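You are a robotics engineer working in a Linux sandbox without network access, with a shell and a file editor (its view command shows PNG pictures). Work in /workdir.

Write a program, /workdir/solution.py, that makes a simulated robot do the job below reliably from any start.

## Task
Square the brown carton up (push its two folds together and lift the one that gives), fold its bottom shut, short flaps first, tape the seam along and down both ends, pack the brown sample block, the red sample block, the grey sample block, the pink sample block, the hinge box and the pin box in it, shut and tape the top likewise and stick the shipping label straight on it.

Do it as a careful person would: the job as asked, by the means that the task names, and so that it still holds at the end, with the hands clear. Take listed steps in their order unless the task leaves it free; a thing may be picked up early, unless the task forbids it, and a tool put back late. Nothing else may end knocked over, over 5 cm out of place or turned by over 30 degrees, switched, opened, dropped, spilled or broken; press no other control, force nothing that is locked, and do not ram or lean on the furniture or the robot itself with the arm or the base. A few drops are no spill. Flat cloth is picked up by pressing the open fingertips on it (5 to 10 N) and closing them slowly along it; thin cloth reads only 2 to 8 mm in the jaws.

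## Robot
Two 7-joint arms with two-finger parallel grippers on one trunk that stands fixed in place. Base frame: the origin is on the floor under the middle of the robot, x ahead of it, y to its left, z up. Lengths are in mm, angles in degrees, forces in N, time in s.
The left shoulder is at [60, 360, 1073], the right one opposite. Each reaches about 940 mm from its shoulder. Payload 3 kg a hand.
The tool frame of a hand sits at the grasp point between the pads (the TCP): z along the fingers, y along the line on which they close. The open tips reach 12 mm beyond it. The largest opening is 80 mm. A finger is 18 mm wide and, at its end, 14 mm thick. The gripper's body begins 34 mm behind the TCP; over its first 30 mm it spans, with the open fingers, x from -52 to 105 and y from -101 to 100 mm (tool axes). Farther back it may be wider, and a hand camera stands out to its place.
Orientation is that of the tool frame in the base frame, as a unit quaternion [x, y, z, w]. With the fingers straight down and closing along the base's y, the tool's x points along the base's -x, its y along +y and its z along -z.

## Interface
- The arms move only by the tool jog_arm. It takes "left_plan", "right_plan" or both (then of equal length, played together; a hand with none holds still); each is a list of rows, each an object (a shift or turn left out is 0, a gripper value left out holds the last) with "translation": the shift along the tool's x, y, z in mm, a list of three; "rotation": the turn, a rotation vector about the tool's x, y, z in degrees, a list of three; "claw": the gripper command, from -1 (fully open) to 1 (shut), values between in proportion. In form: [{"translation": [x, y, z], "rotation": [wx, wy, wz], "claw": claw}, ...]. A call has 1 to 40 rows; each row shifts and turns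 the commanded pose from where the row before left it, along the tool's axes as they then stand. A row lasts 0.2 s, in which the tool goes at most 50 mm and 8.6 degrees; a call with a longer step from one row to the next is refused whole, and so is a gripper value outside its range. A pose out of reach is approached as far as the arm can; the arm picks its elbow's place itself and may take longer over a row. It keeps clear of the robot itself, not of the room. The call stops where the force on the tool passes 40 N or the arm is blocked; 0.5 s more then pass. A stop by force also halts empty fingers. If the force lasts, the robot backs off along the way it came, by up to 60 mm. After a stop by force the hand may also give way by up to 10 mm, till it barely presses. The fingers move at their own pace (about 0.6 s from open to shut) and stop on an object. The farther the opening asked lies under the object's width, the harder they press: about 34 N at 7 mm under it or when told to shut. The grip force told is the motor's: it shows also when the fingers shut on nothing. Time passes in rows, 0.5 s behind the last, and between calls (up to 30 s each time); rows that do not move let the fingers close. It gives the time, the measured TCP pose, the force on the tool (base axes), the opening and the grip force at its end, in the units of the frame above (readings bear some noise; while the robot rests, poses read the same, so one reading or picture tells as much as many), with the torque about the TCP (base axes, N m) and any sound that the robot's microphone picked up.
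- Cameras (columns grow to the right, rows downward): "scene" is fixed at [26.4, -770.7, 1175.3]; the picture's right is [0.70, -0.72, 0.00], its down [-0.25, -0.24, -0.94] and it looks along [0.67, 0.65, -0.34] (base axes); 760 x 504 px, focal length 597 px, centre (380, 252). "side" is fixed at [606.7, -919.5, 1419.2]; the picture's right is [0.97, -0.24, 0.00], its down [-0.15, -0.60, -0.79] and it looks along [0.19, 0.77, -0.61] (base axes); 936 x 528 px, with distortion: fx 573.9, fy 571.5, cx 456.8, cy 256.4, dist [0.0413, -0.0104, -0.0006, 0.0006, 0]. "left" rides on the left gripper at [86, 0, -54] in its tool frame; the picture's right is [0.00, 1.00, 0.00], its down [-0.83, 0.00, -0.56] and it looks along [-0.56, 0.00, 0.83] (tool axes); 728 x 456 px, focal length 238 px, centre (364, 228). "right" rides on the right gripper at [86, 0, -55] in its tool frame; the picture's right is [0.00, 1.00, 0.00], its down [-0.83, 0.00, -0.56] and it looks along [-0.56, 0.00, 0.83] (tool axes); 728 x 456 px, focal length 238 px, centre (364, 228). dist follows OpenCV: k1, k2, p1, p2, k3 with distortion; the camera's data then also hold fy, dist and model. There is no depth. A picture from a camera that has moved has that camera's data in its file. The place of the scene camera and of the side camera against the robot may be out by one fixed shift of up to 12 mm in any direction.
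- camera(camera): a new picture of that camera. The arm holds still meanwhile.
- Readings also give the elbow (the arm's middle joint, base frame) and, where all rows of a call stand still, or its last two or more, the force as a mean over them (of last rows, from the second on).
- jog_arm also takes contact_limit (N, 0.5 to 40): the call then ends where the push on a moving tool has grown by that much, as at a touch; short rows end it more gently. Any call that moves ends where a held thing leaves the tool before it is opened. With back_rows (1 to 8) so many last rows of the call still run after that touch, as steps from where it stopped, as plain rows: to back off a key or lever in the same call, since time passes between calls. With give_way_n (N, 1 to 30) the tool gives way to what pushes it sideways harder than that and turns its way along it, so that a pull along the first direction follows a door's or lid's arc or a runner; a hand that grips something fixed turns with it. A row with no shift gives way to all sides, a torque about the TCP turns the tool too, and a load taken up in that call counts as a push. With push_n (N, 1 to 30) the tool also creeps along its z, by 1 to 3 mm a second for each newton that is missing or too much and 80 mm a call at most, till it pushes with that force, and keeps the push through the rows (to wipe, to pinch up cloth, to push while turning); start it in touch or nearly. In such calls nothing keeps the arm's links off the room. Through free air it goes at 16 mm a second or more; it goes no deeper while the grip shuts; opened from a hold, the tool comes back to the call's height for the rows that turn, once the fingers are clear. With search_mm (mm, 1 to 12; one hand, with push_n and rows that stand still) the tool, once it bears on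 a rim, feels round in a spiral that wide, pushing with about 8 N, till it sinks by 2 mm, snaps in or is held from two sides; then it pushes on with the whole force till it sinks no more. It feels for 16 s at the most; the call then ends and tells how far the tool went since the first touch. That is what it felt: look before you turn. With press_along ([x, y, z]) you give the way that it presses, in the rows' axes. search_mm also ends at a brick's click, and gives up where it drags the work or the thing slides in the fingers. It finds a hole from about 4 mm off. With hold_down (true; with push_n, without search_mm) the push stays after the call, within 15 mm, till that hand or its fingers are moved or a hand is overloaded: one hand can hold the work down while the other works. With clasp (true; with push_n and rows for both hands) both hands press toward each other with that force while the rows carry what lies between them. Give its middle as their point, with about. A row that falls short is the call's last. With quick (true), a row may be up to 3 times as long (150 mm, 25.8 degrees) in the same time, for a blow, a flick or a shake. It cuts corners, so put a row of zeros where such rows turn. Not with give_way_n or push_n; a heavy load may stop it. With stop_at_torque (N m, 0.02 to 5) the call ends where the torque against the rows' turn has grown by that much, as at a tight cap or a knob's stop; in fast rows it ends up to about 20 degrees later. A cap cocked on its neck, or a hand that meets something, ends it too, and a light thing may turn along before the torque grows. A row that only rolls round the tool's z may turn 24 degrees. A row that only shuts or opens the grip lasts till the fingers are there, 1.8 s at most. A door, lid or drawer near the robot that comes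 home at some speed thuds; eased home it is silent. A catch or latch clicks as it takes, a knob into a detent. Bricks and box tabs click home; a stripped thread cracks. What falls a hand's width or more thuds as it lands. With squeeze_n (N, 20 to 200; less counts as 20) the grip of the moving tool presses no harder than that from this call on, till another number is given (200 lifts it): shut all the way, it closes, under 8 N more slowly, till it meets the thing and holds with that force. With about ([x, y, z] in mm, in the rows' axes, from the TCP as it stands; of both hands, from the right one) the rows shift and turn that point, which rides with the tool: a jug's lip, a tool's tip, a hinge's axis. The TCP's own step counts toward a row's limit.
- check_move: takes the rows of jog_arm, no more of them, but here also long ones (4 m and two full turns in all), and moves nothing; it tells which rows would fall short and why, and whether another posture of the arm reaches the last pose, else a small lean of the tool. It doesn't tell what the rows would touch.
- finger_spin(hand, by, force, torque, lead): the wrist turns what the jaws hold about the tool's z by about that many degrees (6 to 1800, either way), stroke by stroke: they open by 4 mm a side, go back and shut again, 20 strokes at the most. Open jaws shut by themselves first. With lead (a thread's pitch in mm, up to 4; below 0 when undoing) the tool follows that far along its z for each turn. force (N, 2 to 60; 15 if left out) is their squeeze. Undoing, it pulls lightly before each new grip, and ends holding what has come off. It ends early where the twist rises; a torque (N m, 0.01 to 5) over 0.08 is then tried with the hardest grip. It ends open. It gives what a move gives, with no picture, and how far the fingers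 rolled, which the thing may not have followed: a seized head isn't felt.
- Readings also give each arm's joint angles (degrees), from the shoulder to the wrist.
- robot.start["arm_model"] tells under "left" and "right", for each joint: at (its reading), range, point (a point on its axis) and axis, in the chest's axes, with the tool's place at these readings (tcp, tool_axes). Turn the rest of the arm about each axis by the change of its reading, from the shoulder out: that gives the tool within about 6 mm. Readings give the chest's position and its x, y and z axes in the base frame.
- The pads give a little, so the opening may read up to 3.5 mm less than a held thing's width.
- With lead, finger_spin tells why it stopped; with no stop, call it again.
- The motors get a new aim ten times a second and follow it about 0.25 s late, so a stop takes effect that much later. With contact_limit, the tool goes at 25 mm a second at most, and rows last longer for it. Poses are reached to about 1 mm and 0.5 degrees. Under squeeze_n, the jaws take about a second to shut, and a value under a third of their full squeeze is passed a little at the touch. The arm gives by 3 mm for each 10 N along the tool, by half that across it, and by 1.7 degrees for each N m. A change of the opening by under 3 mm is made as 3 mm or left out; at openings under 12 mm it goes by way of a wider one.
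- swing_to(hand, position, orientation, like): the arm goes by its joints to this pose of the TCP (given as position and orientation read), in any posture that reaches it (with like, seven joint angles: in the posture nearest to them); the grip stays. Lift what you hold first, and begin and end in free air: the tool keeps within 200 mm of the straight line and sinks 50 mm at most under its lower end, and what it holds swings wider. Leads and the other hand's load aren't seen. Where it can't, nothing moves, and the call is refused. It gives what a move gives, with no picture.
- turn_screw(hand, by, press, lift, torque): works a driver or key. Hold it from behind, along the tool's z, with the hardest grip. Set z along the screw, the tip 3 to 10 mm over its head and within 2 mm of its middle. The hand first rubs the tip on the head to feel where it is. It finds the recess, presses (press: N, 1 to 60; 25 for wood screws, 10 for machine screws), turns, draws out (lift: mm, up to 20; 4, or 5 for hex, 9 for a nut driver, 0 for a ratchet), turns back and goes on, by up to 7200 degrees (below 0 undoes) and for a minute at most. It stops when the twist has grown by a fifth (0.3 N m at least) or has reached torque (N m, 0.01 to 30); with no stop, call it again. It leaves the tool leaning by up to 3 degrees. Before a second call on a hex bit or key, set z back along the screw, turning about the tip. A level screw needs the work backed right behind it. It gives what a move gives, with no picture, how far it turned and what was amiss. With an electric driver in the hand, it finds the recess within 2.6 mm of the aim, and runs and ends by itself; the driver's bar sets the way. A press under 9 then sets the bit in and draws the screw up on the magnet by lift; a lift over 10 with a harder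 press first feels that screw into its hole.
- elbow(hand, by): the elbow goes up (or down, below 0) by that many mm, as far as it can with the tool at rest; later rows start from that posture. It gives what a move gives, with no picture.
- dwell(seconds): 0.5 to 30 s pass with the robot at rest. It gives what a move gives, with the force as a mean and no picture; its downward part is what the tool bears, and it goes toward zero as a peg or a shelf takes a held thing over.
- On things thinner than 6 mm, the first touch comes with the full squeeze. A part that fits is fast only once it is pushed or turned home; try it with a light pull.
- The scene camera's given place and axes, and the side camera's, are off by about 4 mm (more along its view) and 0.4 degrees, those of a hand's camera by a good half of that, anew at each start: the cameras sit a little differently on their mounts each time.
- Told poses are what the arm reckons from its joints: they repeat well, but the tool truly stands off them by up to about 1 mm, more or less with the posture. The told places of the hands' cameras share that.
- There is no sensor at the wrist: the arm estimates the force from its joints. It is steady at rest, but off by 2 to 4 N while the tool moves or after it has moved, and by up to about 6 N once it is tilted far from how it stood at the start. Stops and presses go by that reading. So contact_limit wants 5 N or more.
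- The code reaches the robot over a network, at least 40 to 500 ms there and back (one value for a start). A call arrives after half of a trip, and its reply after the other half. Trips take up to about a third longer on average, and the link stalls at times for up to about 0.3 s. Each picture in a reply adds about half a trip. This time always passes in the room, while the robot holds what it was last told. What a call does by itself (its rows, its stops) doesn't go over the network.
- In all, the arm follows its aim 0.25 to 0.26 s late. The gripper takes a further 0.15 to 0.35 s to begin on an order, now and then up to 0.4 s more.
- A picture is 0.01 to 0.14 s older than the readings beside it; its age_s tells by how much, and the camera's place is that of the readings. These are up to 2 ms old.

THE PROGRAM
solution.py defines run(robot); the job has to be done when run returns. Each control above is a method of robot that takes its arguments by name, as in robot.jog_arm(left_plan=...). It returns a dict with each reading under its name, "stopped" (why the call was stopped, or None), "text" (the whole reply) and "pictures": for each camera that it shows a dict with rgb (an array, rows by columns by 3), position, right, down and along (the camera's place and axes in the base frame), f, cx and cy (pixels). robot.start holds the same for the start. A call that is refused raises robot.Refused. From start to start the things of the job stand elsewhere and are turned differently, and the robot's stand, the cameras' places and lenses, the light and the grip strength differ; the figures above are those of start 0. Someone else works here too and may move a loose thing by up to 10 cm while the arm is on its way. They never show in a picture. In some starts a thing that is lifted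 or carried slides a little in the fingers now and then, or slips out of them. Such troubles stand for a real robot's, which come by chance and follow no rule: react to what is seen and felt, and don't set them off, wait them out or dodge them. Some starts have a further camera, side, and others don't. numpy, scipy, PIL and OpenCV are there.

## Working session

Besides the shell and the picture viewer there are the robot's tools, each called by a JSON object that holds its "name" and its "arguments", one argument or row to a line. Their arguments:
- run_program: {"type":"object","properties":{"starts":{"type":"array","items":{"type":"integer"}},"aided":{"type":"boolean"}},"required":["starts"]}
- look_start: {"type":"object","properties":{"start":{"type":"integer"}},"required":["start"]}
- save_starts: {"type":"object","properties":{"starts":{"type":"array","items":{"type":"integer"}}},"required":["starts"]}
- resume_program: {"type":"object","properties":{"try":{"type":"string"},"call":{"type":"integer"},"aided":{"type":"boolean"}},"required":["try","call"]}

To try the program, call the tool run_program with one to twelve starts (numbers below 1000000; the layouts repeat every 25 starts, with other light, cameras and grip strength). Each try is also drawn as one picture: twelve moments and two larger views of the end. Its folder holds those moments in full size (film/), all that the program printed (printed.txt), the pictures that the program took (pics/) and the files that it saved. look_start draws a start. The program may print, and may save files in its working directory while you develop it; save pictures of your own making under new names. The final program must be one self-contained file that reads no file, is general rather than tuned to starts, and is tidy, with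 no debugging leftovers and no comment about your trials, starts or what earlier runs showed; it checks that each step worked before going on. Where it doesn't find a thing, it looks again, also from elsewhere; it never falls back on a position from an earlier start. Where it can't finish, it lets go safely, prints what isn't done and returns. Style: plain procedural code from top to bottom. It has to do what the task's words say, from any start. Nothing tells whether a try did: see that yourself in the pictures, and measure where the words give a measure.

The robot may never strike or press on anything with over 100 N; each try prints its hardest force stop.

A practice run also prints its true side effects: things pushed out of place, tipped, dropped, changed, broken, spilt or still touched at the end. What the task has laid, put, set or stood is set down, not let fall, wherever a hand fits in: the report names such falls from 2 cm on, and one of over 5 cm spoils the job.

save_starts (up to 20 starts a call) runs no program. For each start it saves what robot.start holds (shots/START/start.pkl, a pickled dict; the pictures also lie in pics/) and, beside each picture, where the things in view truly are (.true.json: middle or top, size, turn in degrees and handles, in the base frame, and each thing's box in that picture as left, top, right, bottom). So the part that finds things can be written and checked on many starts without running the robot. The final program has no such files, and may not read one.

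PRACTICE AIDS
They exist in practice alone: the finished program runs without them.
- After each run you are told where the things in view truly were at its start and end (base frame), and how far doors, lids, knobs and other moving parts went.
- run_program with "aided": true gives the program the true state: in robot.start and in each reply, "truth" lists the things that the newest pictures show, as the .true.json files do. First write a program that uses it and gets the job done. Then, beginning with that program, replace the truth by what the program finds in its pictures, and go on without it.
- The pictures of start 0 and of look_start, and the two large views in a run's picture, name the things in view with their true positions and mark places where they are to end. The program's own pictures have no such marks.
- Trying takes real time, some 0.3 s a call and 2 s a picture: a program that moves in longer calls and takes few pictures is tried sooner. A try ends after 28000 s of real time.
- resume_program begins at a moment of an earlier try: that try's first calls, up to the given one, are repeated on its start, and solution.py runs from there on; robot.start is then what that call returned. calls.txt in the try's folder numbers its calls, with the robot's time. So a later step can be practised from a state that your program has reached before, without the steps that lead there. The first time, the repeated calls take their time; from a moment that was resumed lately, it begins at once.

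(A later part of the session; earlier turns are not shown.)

View /tmp/m.png

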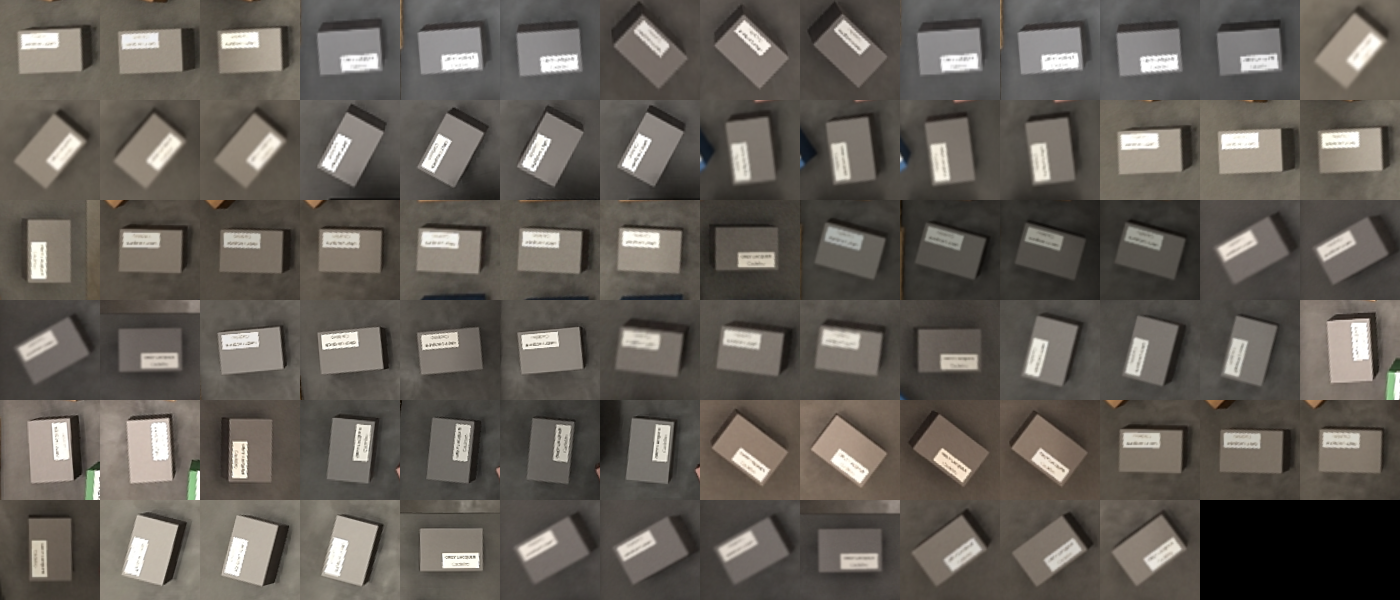

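```bash
cd /workdir && wc -l src/* && cat src/a_base* src/b_arm*
```

```text
   76 src/a_base.py
  250 src/b_arm.py
  321 src/c_see.py
   57 src/d_survey.py
  150 src/e_gun.py
  223 src/f_items.py
  128 src/g_square.py
   87 src/h_flaps.py
  150 src/i_tape.py
   66 src/j_turn.py
   48 src/k_pack.py
  111 src/l_label.py
   71 src/m_run.py
 1738 total
"""Erects a flat carton, tapes its bottom, packs it, tapes its top and labels it.

Lengths are in mm, angles in degrees. A pose is a pair (position, rotation matrix) in the base frame.
"""
import re

import cv2
import numpy as np
from scipy.spatial.transform import Rotation

X, Y, Z = np.eye(3)
DOWN = np.diag([-1.0, 1.0, -1.0])
HANDS = ("left", "right")
SIDE = {"left": 1, "right": -1}

TABLE = 740.0
TABLE_FRONT = 535.0

state = {}


class Trouble(Exception):
    """A step that could not be done."""


# ---------------------------------------------------------------- geometry

def vec(*values):
    return np.array(values, float)


def unit(v):
    return np.asarray(v, float) / np.linalg.norm(v)


def sin(angle):
    return np.sin(np.radians(angle))


def cos(angle):
    return np.cos(np.radians(angle))


def wrap(angle, period=360):
    return (angle + period / 2) % period - period / 2


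def rot(axis, angle):
    return Rotation.from_rotvec(unit(axis) * np.radians(angle)).as_matrix()


def tool(z, x):
    """The rotation of a hand whose fingers point along z and whose camera stands out toward x."""
    z = unit(z)
    x = unit(x - z * np.dot(x, z))
    return np.column_stack([x, np.cross(z, x), z])


def cuboid(low, high):
    return np.array([[x, y, z] for x in (low[0], high[0]) for y in (low[1], high[1]) for z in (low[2], high[2])], float)


def lattice(low, high, step=13):
    grid = np.meshgrid(*(np.linspace(a, b, int(np.ceil(abs(b - a) / step)) + 1) for a, b in zip(low, high)))
    return np.stack(grid, -1).reshape(-1, 3)


def disc(centre, radius):
    angles = np.arange(0, 360, 12)
    return np.asarray(centre, float) + radius * np.column_stack([cos(angles), sin(angles), 0 * angles])


def placed(parts, x, y, yaw, z=TABLE):
    turn = rot(Z, yaw)
    return [part @ turn.T + vec(x, y, z) for part in parts]


# ---------------------------------------------------------------- the arms

LINKS = ((0, 333, 0), (0, 0, -90), (0, 316, 90), (82.5, 0, 90), (-82.5, 384, -90), (0, 0, 90), (88, 0, 90))
LOWEST = vec(-164, -99, -164, -174, -164, 1, -164)
HIGHEST = vec(164, 99, 164, -6, 164, 213, 164)
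REST = {"left": (vec(560, 150, 1100), DOWN), "right": (vec(540, -600, 1100), DOWN)}


def shoulder(hand):
    return vec(60, 360 * SIDE[hand], 1073)


def link_angles(hand, readings):
    s = -SIDE[hand]
    return vec(s, 1, s, -1, s, -1, s) * readings + vec(0, 0, 0, 0, 0, 180, 45 * s)


def tool_pose(hand, angles):
    position, turn = shoulder(hand) - 333 * Z, np.eye(3)
    for (offset, length, twist), angle in zip(LINKS, angles):
        position = position + offset * turn[:, 0]
        turn = turn @ rot(X, twist) @ rot(Z, angle)
        position = position + length * turn[:, 2]
    return position + 207 * turn[:, 2], turn @ rot(Z, 180 + 45 * SIDE[hand])


def postures(hand, pose):
    """All sets of link angles that reach the pose, for every second degree of the last joint."""
    def back(turn, angles):
        return turn @ Rotation.from_rotvec(-np.nan_to_num(angles)[:, None] * Z).as_matrix()

    position, turn = pose[:2]
    quarter = rot(X, 90)
    q7 = np.radians(np.arange(-164, 165, 2))
    link6 = back(turn @ rot(Z, -180 - 45 * SIDE[hand]), q7) @ quarter.T
    span = shoulder(hand) - (position - 207 * turn[:, 2] - 88 * link6[:, :, 0])
    span6 = np.einsum("nji,nj->ni", link6, span)
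    upper, lower = np.hypot(316, 82.5), np.hypot(384, 82.5)
    found = []
    with np.errstate(invalid="ignore"):
        q4 = np.arccos((upper ** 2 + lower ** 2 - (span ** 2).sum(1)) / (2 * upper * lower))
        q4 += np.arctan2(316, 82.5) + np.arctan2(384, 82.5) - 2 * np.pi
        across = 82.5 - 82.5 * np.cos(q4) - 316 * np.sin(q4)
        bend = np.arccos((82.5 * np.sin(q4) - 316 * np.cos(q4) - 384) / np.hypot(span6[:, 0], span6[:, 1]))
        for wrist in (1, -1):
            q6 = (np.arctan2(span6[:, 0], span6[:, 1]) + wrist * bend) % (2 * np.pi)
            link5 = back(link6, q6) @ quarter.T
            span5 = np.einsum("nji,nj->ni", link5, span)
            q5 = np.arctan2(-span5[:, 1] / across, span5[:, 0] / across)
            link3 = back(back(link5, q5) @ quarter, q4) @ quarter.T
            for k in (1, -1):
                q1 = np.arctan2(k * link3[:, 1, 2], k * link3[:, 0, 2])
                q2 = k * np.arccos(np.clip(link3[:, 2, 2], -1, 1))
                q3 = np.arctan2(k * link3[:, 2, 1], -k * link3[:, 2, 0])
                found.append(np.degrees(np.column_stack([q1, q2, q3, q4, q5, q6, q7])))
        found = np.vstack(found)
        return found[((found > LOWEST) & (found < HIGHEST)).all(1)]


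def joint_room(angles):
    return np.minimum(angles - LOWEST, HIGHEST - angles)


def leeway(hand, pose):
    """How far the joints can keep off their limits in that pose; 0 if it is out of reach."""
    return joint_room(postures(hand, pose)).min(1).max(initial=0)


def reachable(hand, pose):
    """Whether the arm gets there elbow up, with room left in all its joints."""
    found = postures(hand, pose)
    return bool(((joint_room(found).min(1) > 14) & (np.abs(found[:, 2]) < 50) & (np.abs(found[:, 4]) < 90)).any())


def note(reply):
    state["now"].update(reply)
    state["heard"] += " ".join(re.findall(r"heard: (.*)", reply["text"])) + " "
    return reply


def measured(hand):
    now = state["now"]
    return np.array(now[hand + "_position"], float), Rotation.from_quat(now[hand + "_orientation"]).as_matrix()


def opening(hand):
    return state["now"][hand + "_opening"]


def aim(hand):
    """The pose that the hand was last told to take."""
    return state[hand, "aim"]


def shifted(pose, shift, *width):
    return (pose[0] + shift, pose[1], *width)


def rows_to(start, goal, steps):
    spin = Rotation.from_matrix(start[1].T @ goal[1]).as_rotvec() / steps
    rows = []
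    for k in range(steps):
        turn = start[1] @ Rotation.from_rotvec(spin * k).as_matrix()
        rows.append({"translation": (turn.T @ (goal[0] - start[0]) / steps).tolist(), "rotation": np.degrees(spin).tolist()})
        if len(goal) > 2:
            rows[-1]["claw"] = float(np.clip(1 - goal[2] / 40, -1, 1))
    return rows


def move(left=None, right=None, speed=200, turn=40, **options):
    """Leads the hands in step through waypoints (position, rotation[, opening]).

    Gives True if a touch under contact_limit ended the move; any other stop is a Trouble.
    """
    paths = {hand: path if isinstance(path, list) else [path] for hand, path in zip(HANDS, (left, right)) if path}
    count = max(len(path) for path in paths.values())
    paths = {hand: path + path[-1:] * (count - len(path)) for hand, path in paths.items()}
    first = 0
    for _ in range(8):
        rows, waypoint_of_row = {hand: [] for hand in paths}, []
        for i in range(first, count):
            legs = {hand: (path[i - 1] if i > first else aim(hand), path[i]) for hand, path in paths.items()}
            seconds = max(max(np.linalg.norm(b[0] - a[0]) / speed, np.degrees(Rotation.from_matrix(a[1].T @ b[1]).magnitude()) / turn)
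                          for a, b in legs.values())
            steps = max(1, int(np.ceil(seconds / 0.2 - 1e-6)))
            waypoint_of_row += [i] * steps
            for hand, (a, b) in legs.items():
                rows[hand] += rows_to(a, b, steps)
        for done in range(0, len(waypoint_of_row), 40):
            reply = note(state["robot"].jog_arm(**{hand + "_plan": rows[hand][done:done + 40] for hand in rows}, **options))
            stop = reply["stopped"] or "".join(re.findall(r".*out of reach.*", reply["text"]))
            if stop:
                break
        else:
            state.update({(hand, "aim"): path[-1][:2] for hand, path in paths.items()})
            return False
        state.update({(hand, "aim"): measured(hand) for hand in (HANDS if reply["stopped"] else paths)})
        if "as much as was asked" in stop:
            return True
        if "held thing left" not in stop:
            raise Trouble(stop)
        first = waypoint_of_row[min(done + int(re.search(r"row (\d+)", stop).group(1)), len(waypoint_of_row)) - 1]
    raise Trouble("the move was stopped again and again")


def move_both(steps, **options):
    """Like move, for a list of steps that each hold a waypoint for either hand."""
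    return move(*([step[hand] for step in steps] for hand in HANDS), **options)


def settle(*hands):
    """Takes the pose of a hand that rests in free air for the one that it was told, which clears errors that add up."""
    note(state["robot"].dwell(seconds=0.5))
    state.update({(hand, "aim"): measured(hand) for hand in hands})


def grip(hand, width, **options):
    move(**{hand: shifted(aim(hand), 0, width)}, **options)


def hand_points(position, turn, width):
    """Points all over a hand in that pose."""
    boxes = [((-32, -101, -104), (32, 101, -34)), ((-52, -22, -94), (-32, 22, -34)), ((67, -18, -73), (105, 18, -35)),
             ((-46, -46, -260), (46, 46, -104))]
    for s in (1, -1):
        boxes += [((-9, s * width / 2, -12), (9, s * (width / 2 + 14), 12)), ((-10, s * (width / 2 + 3), -34), (10, s * (width / 2 + 26), -12))]
    return np.vstack([lattice(*box) for box in boxes]) @ turn.T + position


def depth_in_carton(pose):
    """How far a hand in that pose would have to be raised to keep well clear of the opened carton."""
    if not state["shape"]:
        return 0
    values = state["carton"]
    corners, points = (points @ rot(Z, values[2]) for points in (np.vstack(carton_shape(values, *state["shape"][1:])), hand_points(*pose, 80)))
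    low, high = corners.min(0) - 20, corners.max(0) + 20
    return (high[2] - points[((points > low) & (points < high)).all(1), 2]).max(initial=0)


def glide(hand, goal, like=None):
    """Waypoints to goal along which all joints turn evenly, to the posture nearest to the present one or to like.

    Where that way would sag or graze the carton, it is raised.
    """
    start = link_angles(hand, state["now"][hand + "_joint angles"])
    found = postures(hand, goal)
    if not len(found):
        raise Trouble(f"the {hand} arm can't reach {np.round(goal[0])}")
    wanted = start if like is None else like
    cost = ((found - wanted) ** 2).sum(1) + 6 * (np.maximum(0, 30 - joint_room(found)) ** 2).sum(1)
    if like is None:
        cost += 3 * (found[:, [2, 4]] ** 2).sum(1) + 1e6 * (joint_room(found).min(1) < 12)
    change = found[cost.argmin()] - start
    steps = int(max(np.abs(change).max() / 7, np.linalg.norm(goal[0] - aim(hand)[0]) / 36)) + 1
    floor = min(goal[0][2], aim(hand)[0][2])
    way = [tool_pose(hand, start + change * k / steps) for k in range(1, steps)]
    way = [(np.maximum(position, (-np.inf, -np.inf, floor)), turn) for position, turn in way]
    depths, ks = vec(*map(depth_in_carton, way)), np.arange(1, steps)
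    lifts = [min((depths - 15 * np.abs(ks - k)).max(), 35 * k, 35 * (steps - k)) for k in ks]
    return [shifted(pose, lift * Z, *goal[2:]) for pose, lift in zip(way, lifts)] + [goal]


def travel(left=None, right=None, like=(None, None), **options):
    """Takes the hands through free air."""
    move(*(goal and glide(hand, goal, posture) for hand, goal, posture in zip(HANDS, (left, right), like)), speed=240, turn=42, **options)


def raised(hand, pose, z):
    """The pose at height z, drawn toward the shoulder if the arm doesn't reach that far up there."""
    inward = unit(vec(*(shoulder(hand) - pose[0])[:2], 0))
    poses = [(vec(*pose[0][:2], z) + pull * inward, *pose[1:]) for pull in range(0, 121, 10)]
    return next((above for above in poses if leeway(hand, shifted(above, -4 * inward)) > 10), poses[0])


def rise(hand, z, **options):
    start = aim(hand)
    if start[0][2] < z:
        move(**{hand: [raised(hand, start, height) for height in (min(start[0][2] + 110, z), z)]}, **options)


def facing(hand, eye, target):
    """A pose that puts a hand's camera at eye, or as near to it as the arm can, looking at target."""
    for shift in sorted(lattice((-60, -60, 0), (60, 60, 90), 30), key=np.linalg.norm):
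        along = unit(target - eye - shift)
        right = unit(np.cross(Z, along))
        turn = np.column_stack([right, np.cross(along, right), along]) @ np.array([unit(MOUNT[key]) for key in AXES])
        pose = eye + shift - turn @ MOUNT["position"], turn
        if leeway(hand, pose) > 20:
            return pose
    raise Trouble(f"the {hand} hand's camera can't be brought to {np.round(eye)}")


def arm_shape(hand):
    """The fingers, the gripper, the wrist and the forearm, generously."""
    position, turn = measured(hand)
    half = opening(hand) / 2
    parts = [cuboid((-13, s * (half - 4), -36), (13, s * (half + 22), 16)) for s in (1, -1)]
    parts += [cuboid((-36, -105, -108), (36, 105, -30)), cuboid((-56, -26, -100), (109, 26, -30)), cuboid((-60, -60, -290), (60, 60, -100))]
    ball = cuboid((-80, -80, -80), (80, 80, 80))
    return [part @ turn.T + position for part in parts] + [np.vstack([ball + position - 230 * turn[:, 2], ball + state["now"][hand + "_elbow"]])]


def look(hand):
    """A picture from a hand's camera, with the other arm masked out."""
    pic = prepare(note(state["robot"].camera(camera=hand))["pictures"][hand], hand, opening(hand))
    ahead = [part for part in arm_shape(HANDS[hand == "left"]) if ((part - pic["position"]) @ pic["along"]).min() > 10]
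    pic["free"] *= silhouette(pic, ahead) == 0
    return pic
```

```bash
cd /workdir && cat src/c_see*
```

```text
# ---------------------------------------------------------------- seeing

AXES = ("right", "down", "along")
MOUNT = {"position": vec(85.6, 0, -54), "right": Y, "down": vec(-0.827, 0, -0.562), "along": vec(-0.562, 0, 0.827)}


def project(pic, points):
    rays = np.asarray(points, float) - pic["position"]
    depth = np.maximum(rays @ pic["along"], 5.0)
    column = pic["cx"] + pic["f"] * (rays @ pic["right"]) / depth
    row = pic["cy"] + pic["f"] * (rays @ pic["down"]) / depth
    return np.stack([column, row], -1) - 0.5


def silhouette(pic, parts, window=None, zoom=1.0):
    """The picture of some convex parts, as a mask over a window (left, top, width, height)."""
    left, top, width, height = window or (0, 0) + pic["rgb"].shape[1::-1]
    mask = np.zeros((round(height * zoom), round(width * zoom)), np.uint8)
    for part in parts:
        corners = (np.clip(project(pic, part), -2000, 3000) - (left, top) + 0.5) * zoom - 0.5
        cv2.fillConvexPoly(mask, cv2.convexHull(np.round(corners * 16).astype(np.int32)), 255, cv2.LINE_8, 4)
    return mask


def from_above(pic, image, z, area, step):
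    """The image laid onto the level plane z; rows run along x and columns along y."""
    xs, ys = np.meshgrid(np.arange(area[0], area[1], step), np.arange(area[2], area[3], step), indexing="ij")
    pixels = project(pic, np.stack([xs, ys, np.full(xs.shape, z)], -1)).astype(np.float32)
    return cv2.remap(image, pixels[..., 0], pixels[..., 1], cv2.INTER_LINEAR)


def prepare(pic, hand, opening):
    """Adds to a hand's picture which pixels are free of the hand, and its colours against the table's."""
    pic = dict(pic, **{key: np.array(pic[key], float) for key in MOUNT})
    turn = np.column_stack([pic[key] for key in AXES]) @ np.array([MOUNT[key] for key in AXES])
    pic["position"] += turn @ state.get((hand, "mount error"), np.zeros(3))
    parts = [cuboid((-32, -101, -45), (32, 101, -32))]
    for s in (1, -1):
        parts.append(cuboid((-11, s * (opening / 2 - 3), -14), (11, s * (opening / 2 + 17), 14)))
        parts.append(cuboid((-12, s * (opening / 2 - 3), -36), (12, s * (opening / 2 + 30), -10)))
    pic["free"] = (silhouette(dict(pic, **MOUNT), parts) == 0).astype(np.float32)
    logs = np.log(cv2.GaussianBlur(pic["rgb"].astype(np.float32), (0, 0), 0.6) + 4)
    if (hand, "grey") not in state:
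        area = (TABLE_FRONT + 10, 880, -800, 300)
        samples = from_above(pic, logs, TABLE, area, 4)[from_above(pic, pic["free"], TABLE, area, 4) > 0.99]
        state[hand, "grey"] = np.median(samples[np.ptp(samples, axis=1) < 0.35], axis=0)
    logs = logs - state[hand, "grey"]
    unclipped = ramp(pic["rgb"].min(-1).astype(np.float32), 250, 200)
    pic["red"], pic["blue"] = ((logs[..., k] - logs[..., 1]) * unclipped for k in (0, 2))
    pic["light"] = logs.mean(-1)
    return pic


def mount_error(pics):
    """How far a camera sits off its mount, from where the black pads of the open fingers show in its pictures."""
    def pads(shift):
        return [cuboid((-8.2, s * 39.9, -3.7), (8.2, s * 49.0, 11.1)) - shift for s in (1, -1)]

    light = np.max([pic["light"] for pic in pics], axis=0)
    pic = dict(pics[0], free=np.ones_like(light), **MOUNT)
    black = np.percentile(light[silhouette(pic, pads(0)) > 0], 40)
    shift, quality = fit(pads, (0, 0, 0), (5, 5, 5), [(pic, ramp(light, black + 0.5, black + 0.2))], (8, 4, 2))
    return shift if quality > 0.6 else np.zeros(3)


def ramp(values, zero, one):
    return np.clip((values - zero) / (one - zero), 0, 1).astype(np.float32)


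def colour_mask(pic, colour):
    """How much each pixel looks like that colour, from 0 to 1."""
    red, blue, light = pic["red"], pic["blue"], pic["light"]
    if colour == "brown":
        return ramp(red - blue, 0.2, 0.42) * ramp(blue, -0.08, -0.18) * ramp(red, -0.05, 0.05) * ramp(red + blue, 0.45, 0.25)
    if colour == "red":
        return ramp(red, 0.25, 0.5) * ramp(red + blue, 0.2, 0.4)
    if colour == "pink":
        return ramp(red + blue, 0.03, 0.12) * ramp(red, 0.55, 0.4) * ramp(red, 0.03, 0.1) * ramp(blue, -0.25, -0.15)
    if colour == "blue":
        return ramp(blue - red, 0.25, 0.5) * ramp(blue, 0.0, 0.15)
    if colour == "green":
        return ramp(-red - blue, 0.2, 0.45)
    small = cv2.resize(light, None, fx=0.25, fy=0.25, interpolation=cv2.INTER_AREA)
    around = cv2.medianBlur(np.uint8(np.clip(128 + 50 * small, 0, 255)), 55)
    lighter = light - cv2.resize((around.astype(np.float32) - 128) / 50, light.shape[::-1])
    neutral = ramp(np.hypot(red, blue), 0.2, 0.1)
    return neutral * (ramp(lighter, 0.08, 0.3) if colour == "grey" else ramp(lighter, 0.5, 0.8))


def fit(shape, guess, spread, views, blurs=(8, 4, 2, 1)):
    """Bends the parameters of shape till its silhouette covers the masks of views, [(picture, mask), ...].

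    Gives the parameters, and the share of the outline that the masks bear out.
    """
    guess, spread = np.array(guess, float), np.array(spread, float)
    values = guess.copy()
    for blur in blurs:
        zoom, frames = min(1.0, 2.0 / blur), []
        for pic, mask in views:
            corners = project(pic, np.vstack(shape(values)))
            low = np.clip(corners.min(0) - 5 * blur - 10, 0, np.subtract(mask.shape[::-1], 32)).astype(int)
            size = (np.clip(corners.max(0) + 5 * blur + 10, low + 32, mask.shape[::-1]).astype(int) - low) // 16 * 16
            crop = np.s_[low[1]:low[1] + size[1], low[0]:low[0] + size[0]]
            seen, free = (cv2.resize(image[crop], None, fx=zoom, fy=zoom, interpolation=cv2.INTER_AREA)
                          for image in (mask, pic["free"]))
            frames.append((pic, (*low, *size), seen, free))

        def misses(trial):
            parts, out = shape(trial), []
            for pic, window, seen, free in frames:
                drawn = cv2.resize(silhouette(pic, parts, window, 3 * zoom), seen.shape[::-1], interpolation=cv2.INTER_AREA)
                out.append(cv2.GaussianBlur((drawn / np.float32(255) - seen) * free, (0, 0), blur * zoom).ravel())
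            return np.concatenate(out)

        size = 0.05 * blur
        for _ in range(8):
            slopes = np.array([misses(values + d) - misses(values - d) for d in np.diag(spread * size)]) / (2 * size)
            weight = 0.5 * np.eye(len(values))
            change = np.linalg.solve(slopes @ slopes.T + weight, weight @ ((guess - values) / spread) - slopes @ misses(values))
            values += change * spread
            if np.abs(change).max() < 0.01 * blur:
                break
    good = total = 0
    for pic, mask in views:
        drawn = cv2.blur(silhouette(pic, shape(values)), (7, 7))
        for band, wanted in (((drawn > 190) & (drawn < 255), mask > 0.5), ((drawn > 0) & (drawn < 65), mask < 0.5)):
            good += (band * wanted * pic["free"]).sum()
            total += (band * pic["free"]).sum()
    return values, 2 * good / max(total, 60) - 1


def search(layers, area, step, yaws):
    """Where a pattern of rectangles fits best: (score, x, y, yaw).

    layers pairs each picture from above with its rectangles (weight, x0, x1, y0, y1).
    """
    reach = max(np.hypot(np.abs(box[1:3]).max(), np.abs(box[3:]).max()) for _, boxes in layers for box in boxes)
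    half = int(reach / step) + 1
    xs, ys = np.mgrid[-half:half + 1, -half:half + 1] * step
    best = (-9.0, 0, 0, 0)
    for yaw in yaws:
        u, v = xs * cos(yaw) + ys * sin(yaw), ys * cos(yaw) - xs * sin(yaw)
        score = 0
        for image, boxes in layers:
            kernel = np.zeros(u.shape, np.float32)
            for weight, x0, x1, y0, y1 in boxes:
                inside = ramp(np.minimum(u - x0, x1 - u), -step / 2, step / 2) * ramp(np.minimum(v - y0, y1 - v), -step / 2, step / 2)
                kernel += weight * inside / inside.sum()
            score = score + cv2.filter2D(image, -1, kernel, borderType=cv2.BORDER_CONSTANT)
        i, j = np.unravel_index(score.argmax(), score.shape)
        best = max(best, (float(score[i, j]), area[0] + i * step, area[2] + j * step, yaw))
    return best


# ---------------------------------------------------------------- the things of the job

BLOCK, SMALL_BOX = (70, 48, 22), (72, 45, 32)
ITEMS = {"brown sample block": ("brown", BLOCK), "red sample block": ("red", BLOCK),
         "grey sample block": ("grey", BLOCK), "pink sample block": ("pink", BLOCK),
         "hinge box": ("blue", SMALL_BOX), "pin box": ("green", SMALL_BOX)}
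ITEM_AREA = (510, 980, -260, 500)


def flat_shape(values):
    """The flat carton by the middle of its outline; its folds run along its x."""
    return placed([cuboid((-50.5, -204.5, 9), (50.5, 204.5, 11)), cuboid((-135.5, -201, 9), (135.5, 201, 11))], *values)


def see_flat_carton(pic):
    mask = colour_mask(pic, "brown")
    area = (470, 1000, -800, 150)
    top = from_above(pic, (2 * mask - 1) * pic["free"], TABLE + 12, area, 6)
    _, *guess = search([(top, [(2, -136, 136, -205, 205), (-1, -156, 156, -225, 225)])], area, 6, range(-45, 46, 5))
    return fit(flat_shape, guess, (10, 10, 3), [(pic, mask)], (4, 2, 1))


def item_bounds(name):
    length, width, height = ITEMS[name][1]
    return (-length / 2, -width / 2, 0), (length / 2, width / 2, height)


def outline(x0, x1, y0, y1):
    """Rectangles for search that tell how much lighter it is just inside this outline than just outside."""
    bands = ((2, x0, x1, y0, y1), (-1, x0 + 2, x1 - 2, y0 + 2, y1 - 2), (-1, x0 - 2, x1 + 2, y0 - 2, y1 + 2))
    band = 4 * (x1 - x0 + y1 - y0)
    return [(weight * (u1 - u0) * (v1 - v0) / band, u0, u1, v0, v1) for weight, u0, u1, v0, v1 in bands]


def see_item_near(pic, name, guess):
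    """Fits an item that lies about at guess. The grey one hardly differs from the table but at its edges."""
    colour, (length, width, height) = ITEMS[name]
    x, y, yaw = guess
    if colour == "grey":
        near = (x - 55, x + 55, y - 55, y + 55)
        layers = [(from_above(pic, pic["light"], TABLE + height, near, 1), outline(-34, 34, -23, 23) + outline(-11, 29, -19.5, -3.5))]
        contrast, *values = search(layers, near, 1, yaw + np.add.outer((0, 180), np.arange(-15, 16, 1.5)).ravel())
        return vec(*values), 1.6 * contrast
    top = cuboid((-length / 2 - 3, 1 - width / 2, height), (length / 2 + 3, width / 2 - 3, height))
    sticker = silhouette(pic, placed([top], *guess)) / np.float32(255) * ramp(np.hypot(pic["red"], pic["blue"]), 0.3, 0.2)
    mask = np.maximum(colour_mask(pic, colour), sticker * ramp(pic["light"], 0.1, 0.4))
    return fit(lambda values: placed([cuboid(*item_bounds(name))], *values), guess, (8, 8, 12), [(pic, mask)], (4, 2, 1))


def see_item(pic, name, area):
    """Finds an item by its colour and its white sticker."""
    colour, (length, width, height) = ITEMS[name]
    a, b = length / 2, width / 2
    pic = dict(pic, free=pic["free"] * (silhouette(pic, feeder_shape(state["label"])) == 0))
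    images = colour_mask(pic, colour), ramp(pic["light"], 0, 2), ramp(np.hypot(pic["red"], pic["blue"]), 0.1, 0.2)
    body, bright, tinted = (from_above(pic, image * pic["free"], TABLE + height, area, 3) for image in images)
    around = (-3, -a - 16, a + 16, -b - 16, b + 16)
    if height == BLOCK[2]:
        layers = [(body, [(1, -a, a, -4, b), (1, -a, -9, -b, b), (1, -a, a, -b, b), around]),
                  (bright, [(1, -8, 30, -18, -5), (-0.5, -a, a, 0, b), (-0.5, -a, -12, -b, b)])]
    else:
        layers = [(body, [(1.5, -a, a, 6, b), (1.5, -a, a, -b, -14), around]),
                  (bright, [(1, -a, a, -12, 4), (-0.5, -a, a, 6, b), (-0.5, -a, a, -b, -14)])]
    if colour == "grey":
        layers.append((tinted, [(-1, 4 - a, a - 4, 0, b - 4)]))
    score, *guess = search(layers, area, 3, range(0, 360, 15))
    values, quality = see_item_near(pic, name, guess)
    return values, quality if score > (0.8 if colour == "grey" else 1.0) else 0


def gun_shape(values, on_back):
    """The red parts of the tape gun, by the middle of its handle; x runs toward the roller.

    When it lies on its back, its side plate hides most of the roll's hub.
    """
    if on_back:
        hub = disc((130, -27, 51), 36)
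        return placed([cuboid((-59, -12, 9), (71, 10, 37)), hub[hub[:, 1] < -37]], *values)
    return placed([cuboid((-59, -10, 15), (71, 12, 43)), disc((130, 27, 53), 36)], *values)


def see_gun(pic):
    """Finds the tape gun: x, y, yaw and whether it lies on its back."""
    mask = colour_mask(pic, "red")
    area = (500, 1000, -1000, -380)
    top = from_above(pic, (2 * mask - 1) * pic["free"], TABLE + 45, area, 4)
    handle = [(1.5, -62, 62, -11, 11), (-1.5, -80, 62, -35, 35)]
    hubs = ([(1, 104, 156, 1, 53)], [(0.5, 112, 148, -60, -40), (-0.5, 104, 156, -30, 10)])
    (score, *guess), on_back = max((search([(top, handle + hub)], area, 4, range(-174, 181, 6)), k) for k, hub in enumerate(hubs))
    values, quality = fit(lambda values: gun_shape(values, on_back), guess, (8, 8, 4), [(pic, mask)], (4, 2, 1))
    return vec(*values, on_back), quality if score > 1.5 else 0


def feeder_shape(values):
    """The feeder under the label at values, and the label's free end."""
    return placed([cuboid((-35, -62, 0), (87, 62, 77)), cuboid((-60, -41, 70), (0, 41, 77))], *values)


def see_label(pic, height=75, area=(700, 1050, -300, 300)):
    """Finds the label at that height over the table: on its feeder, unless told otherwise."""
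    def shape(values, margin=0):
        return placed([cuboid((margin - 57, margin - 38, height), (57 - margin, 38 - margin, height))], *values)

    mask = cv2.morphologyEx(colour_mask(pic, "white"), cv2.MORPH_CLOSE, np.ones((5, 5)))
    top = from_above(pic, (2 * mask - 1) * pic["free"], TABLE + height, area, 4)
    score, *guess = search([(top, [(2, -57, 57, -38, 38), (-2, -72, 72, -53, 53)])], area, 4, range(-84, 91, 6))
    inside = silhouette(pic, shape(guess, 7)) / np.float32(255)
    values, quality = fit(shape, guess, (8, 8, 6), [(pic, np.maximum(mask, inside))], (2, 1))
    return values, quality if score > 1.1 else 0


def see_table_end(pic):
    """The y at which the table ends on the left."""
    area = (TABLE_FRONT + 10, 900, 270, 560)
    top = from_above(pic, np.dstack([pic["light"], 3 * pic["blue"]]), TABLE, area, 2)
    edges = np.median(np.abs(top[:, 2:] - top[:, :-2]).sum(-1), axis=0)
    return area[2] + 2 * int(np.argmax(edges > 0.5 * edges.max()))


def carton_parts(shear, upper, lower):
    """The panels of the carton, stood on end about the middle of its walls, with its length along y.

    upper and lower are the angles of the near, far, left and right flaps: 0 in line with the wall, 90 shut.
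    """
    side, normal = vec(sin(shear), -cos(shear), 0), vec(cos(shear), sin(shear), 0)
    walls = ((-85 * side, Y, -X), (85 * side, Y, X), (120 * Y, side, normal), (-120 * Y, side, -normal))
    parts = []
    for i, (middle, along, out) in enumerate(walls):
        wall, flap, hinge = (121, 119, 51) if i < 2 else (86, 80, 47)
        parts.append(middle + cuboid((-wall, 0, -hinge), (wall, 3.5, hinge)) @ [along, out, Z])
        for end, angle in ((Z, upper[i]), (-Z, lower[i])):
            axes = [along, out * cos(angle) + end * sin(angle), end * cos(angle) - out * sin(angle)]
            parts.append(middle + hinge * end + cuboid((-flap, 0, 0), (flap, 3.5, 85)) @ axes)
    return parts


OPEN, SHUT = (0, 0, 0, 0), (90, 90, 90, 90)


def carton_pose(values, lying, lower):
    """The middle of the carton's walls, and its axes; a lying carton has its upper end toward the robot."""
    x, y, yaw, shear = values[:4]
    if lying:
        return vec(x, y, TABLE + 3.5 + 85 * sin(shear)), rot(Z, yaw) @ rot(Y, -90)
    return vec(x, y, TABLE + (52.5 if lower == SHUT else 137)), rot(Z, yaw)


def carton_shape(values, lower, lying=False):
    middle, turn = carton_pose(values, lying, lower)
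    return [part @ turn.T + middle for part in carton_parts(values[3], values[4:], lower)]


def see_carton(pics, guess, upper, lower, lying=False):
    """Fits the opened carton: x, y, yaw, shear and the angles of its upper flaps."""
    def refine(values, blurs):
        return fit(lambda values: carton_shape(values, lower, lying), values, (10, 10, 4, 6, 6, 6, 6, 6), views, blurs)

    views = [(pic, colour_mask(pic, "brown")) for pic in pics]
    rough, _ = fit(lambda place: carton_shape([*place, guess[3], *upper], lower, lying), guess[:3], (20, 20, 8), views, (32, 16, 8))
    values, quality = refine([*rough, guess[3], *upper], (8, 4, 2, 1))
    if upper[2] > upper[0]:
        for short_flaps in ((0, 90), (90, 0), (0, 0)):
            other, other_quality = refine([*values[:6], *short_flaps], (2,))
            if other_quality > quality + 0.02:
                values, quality = other, other_quality
    return values, quality
```

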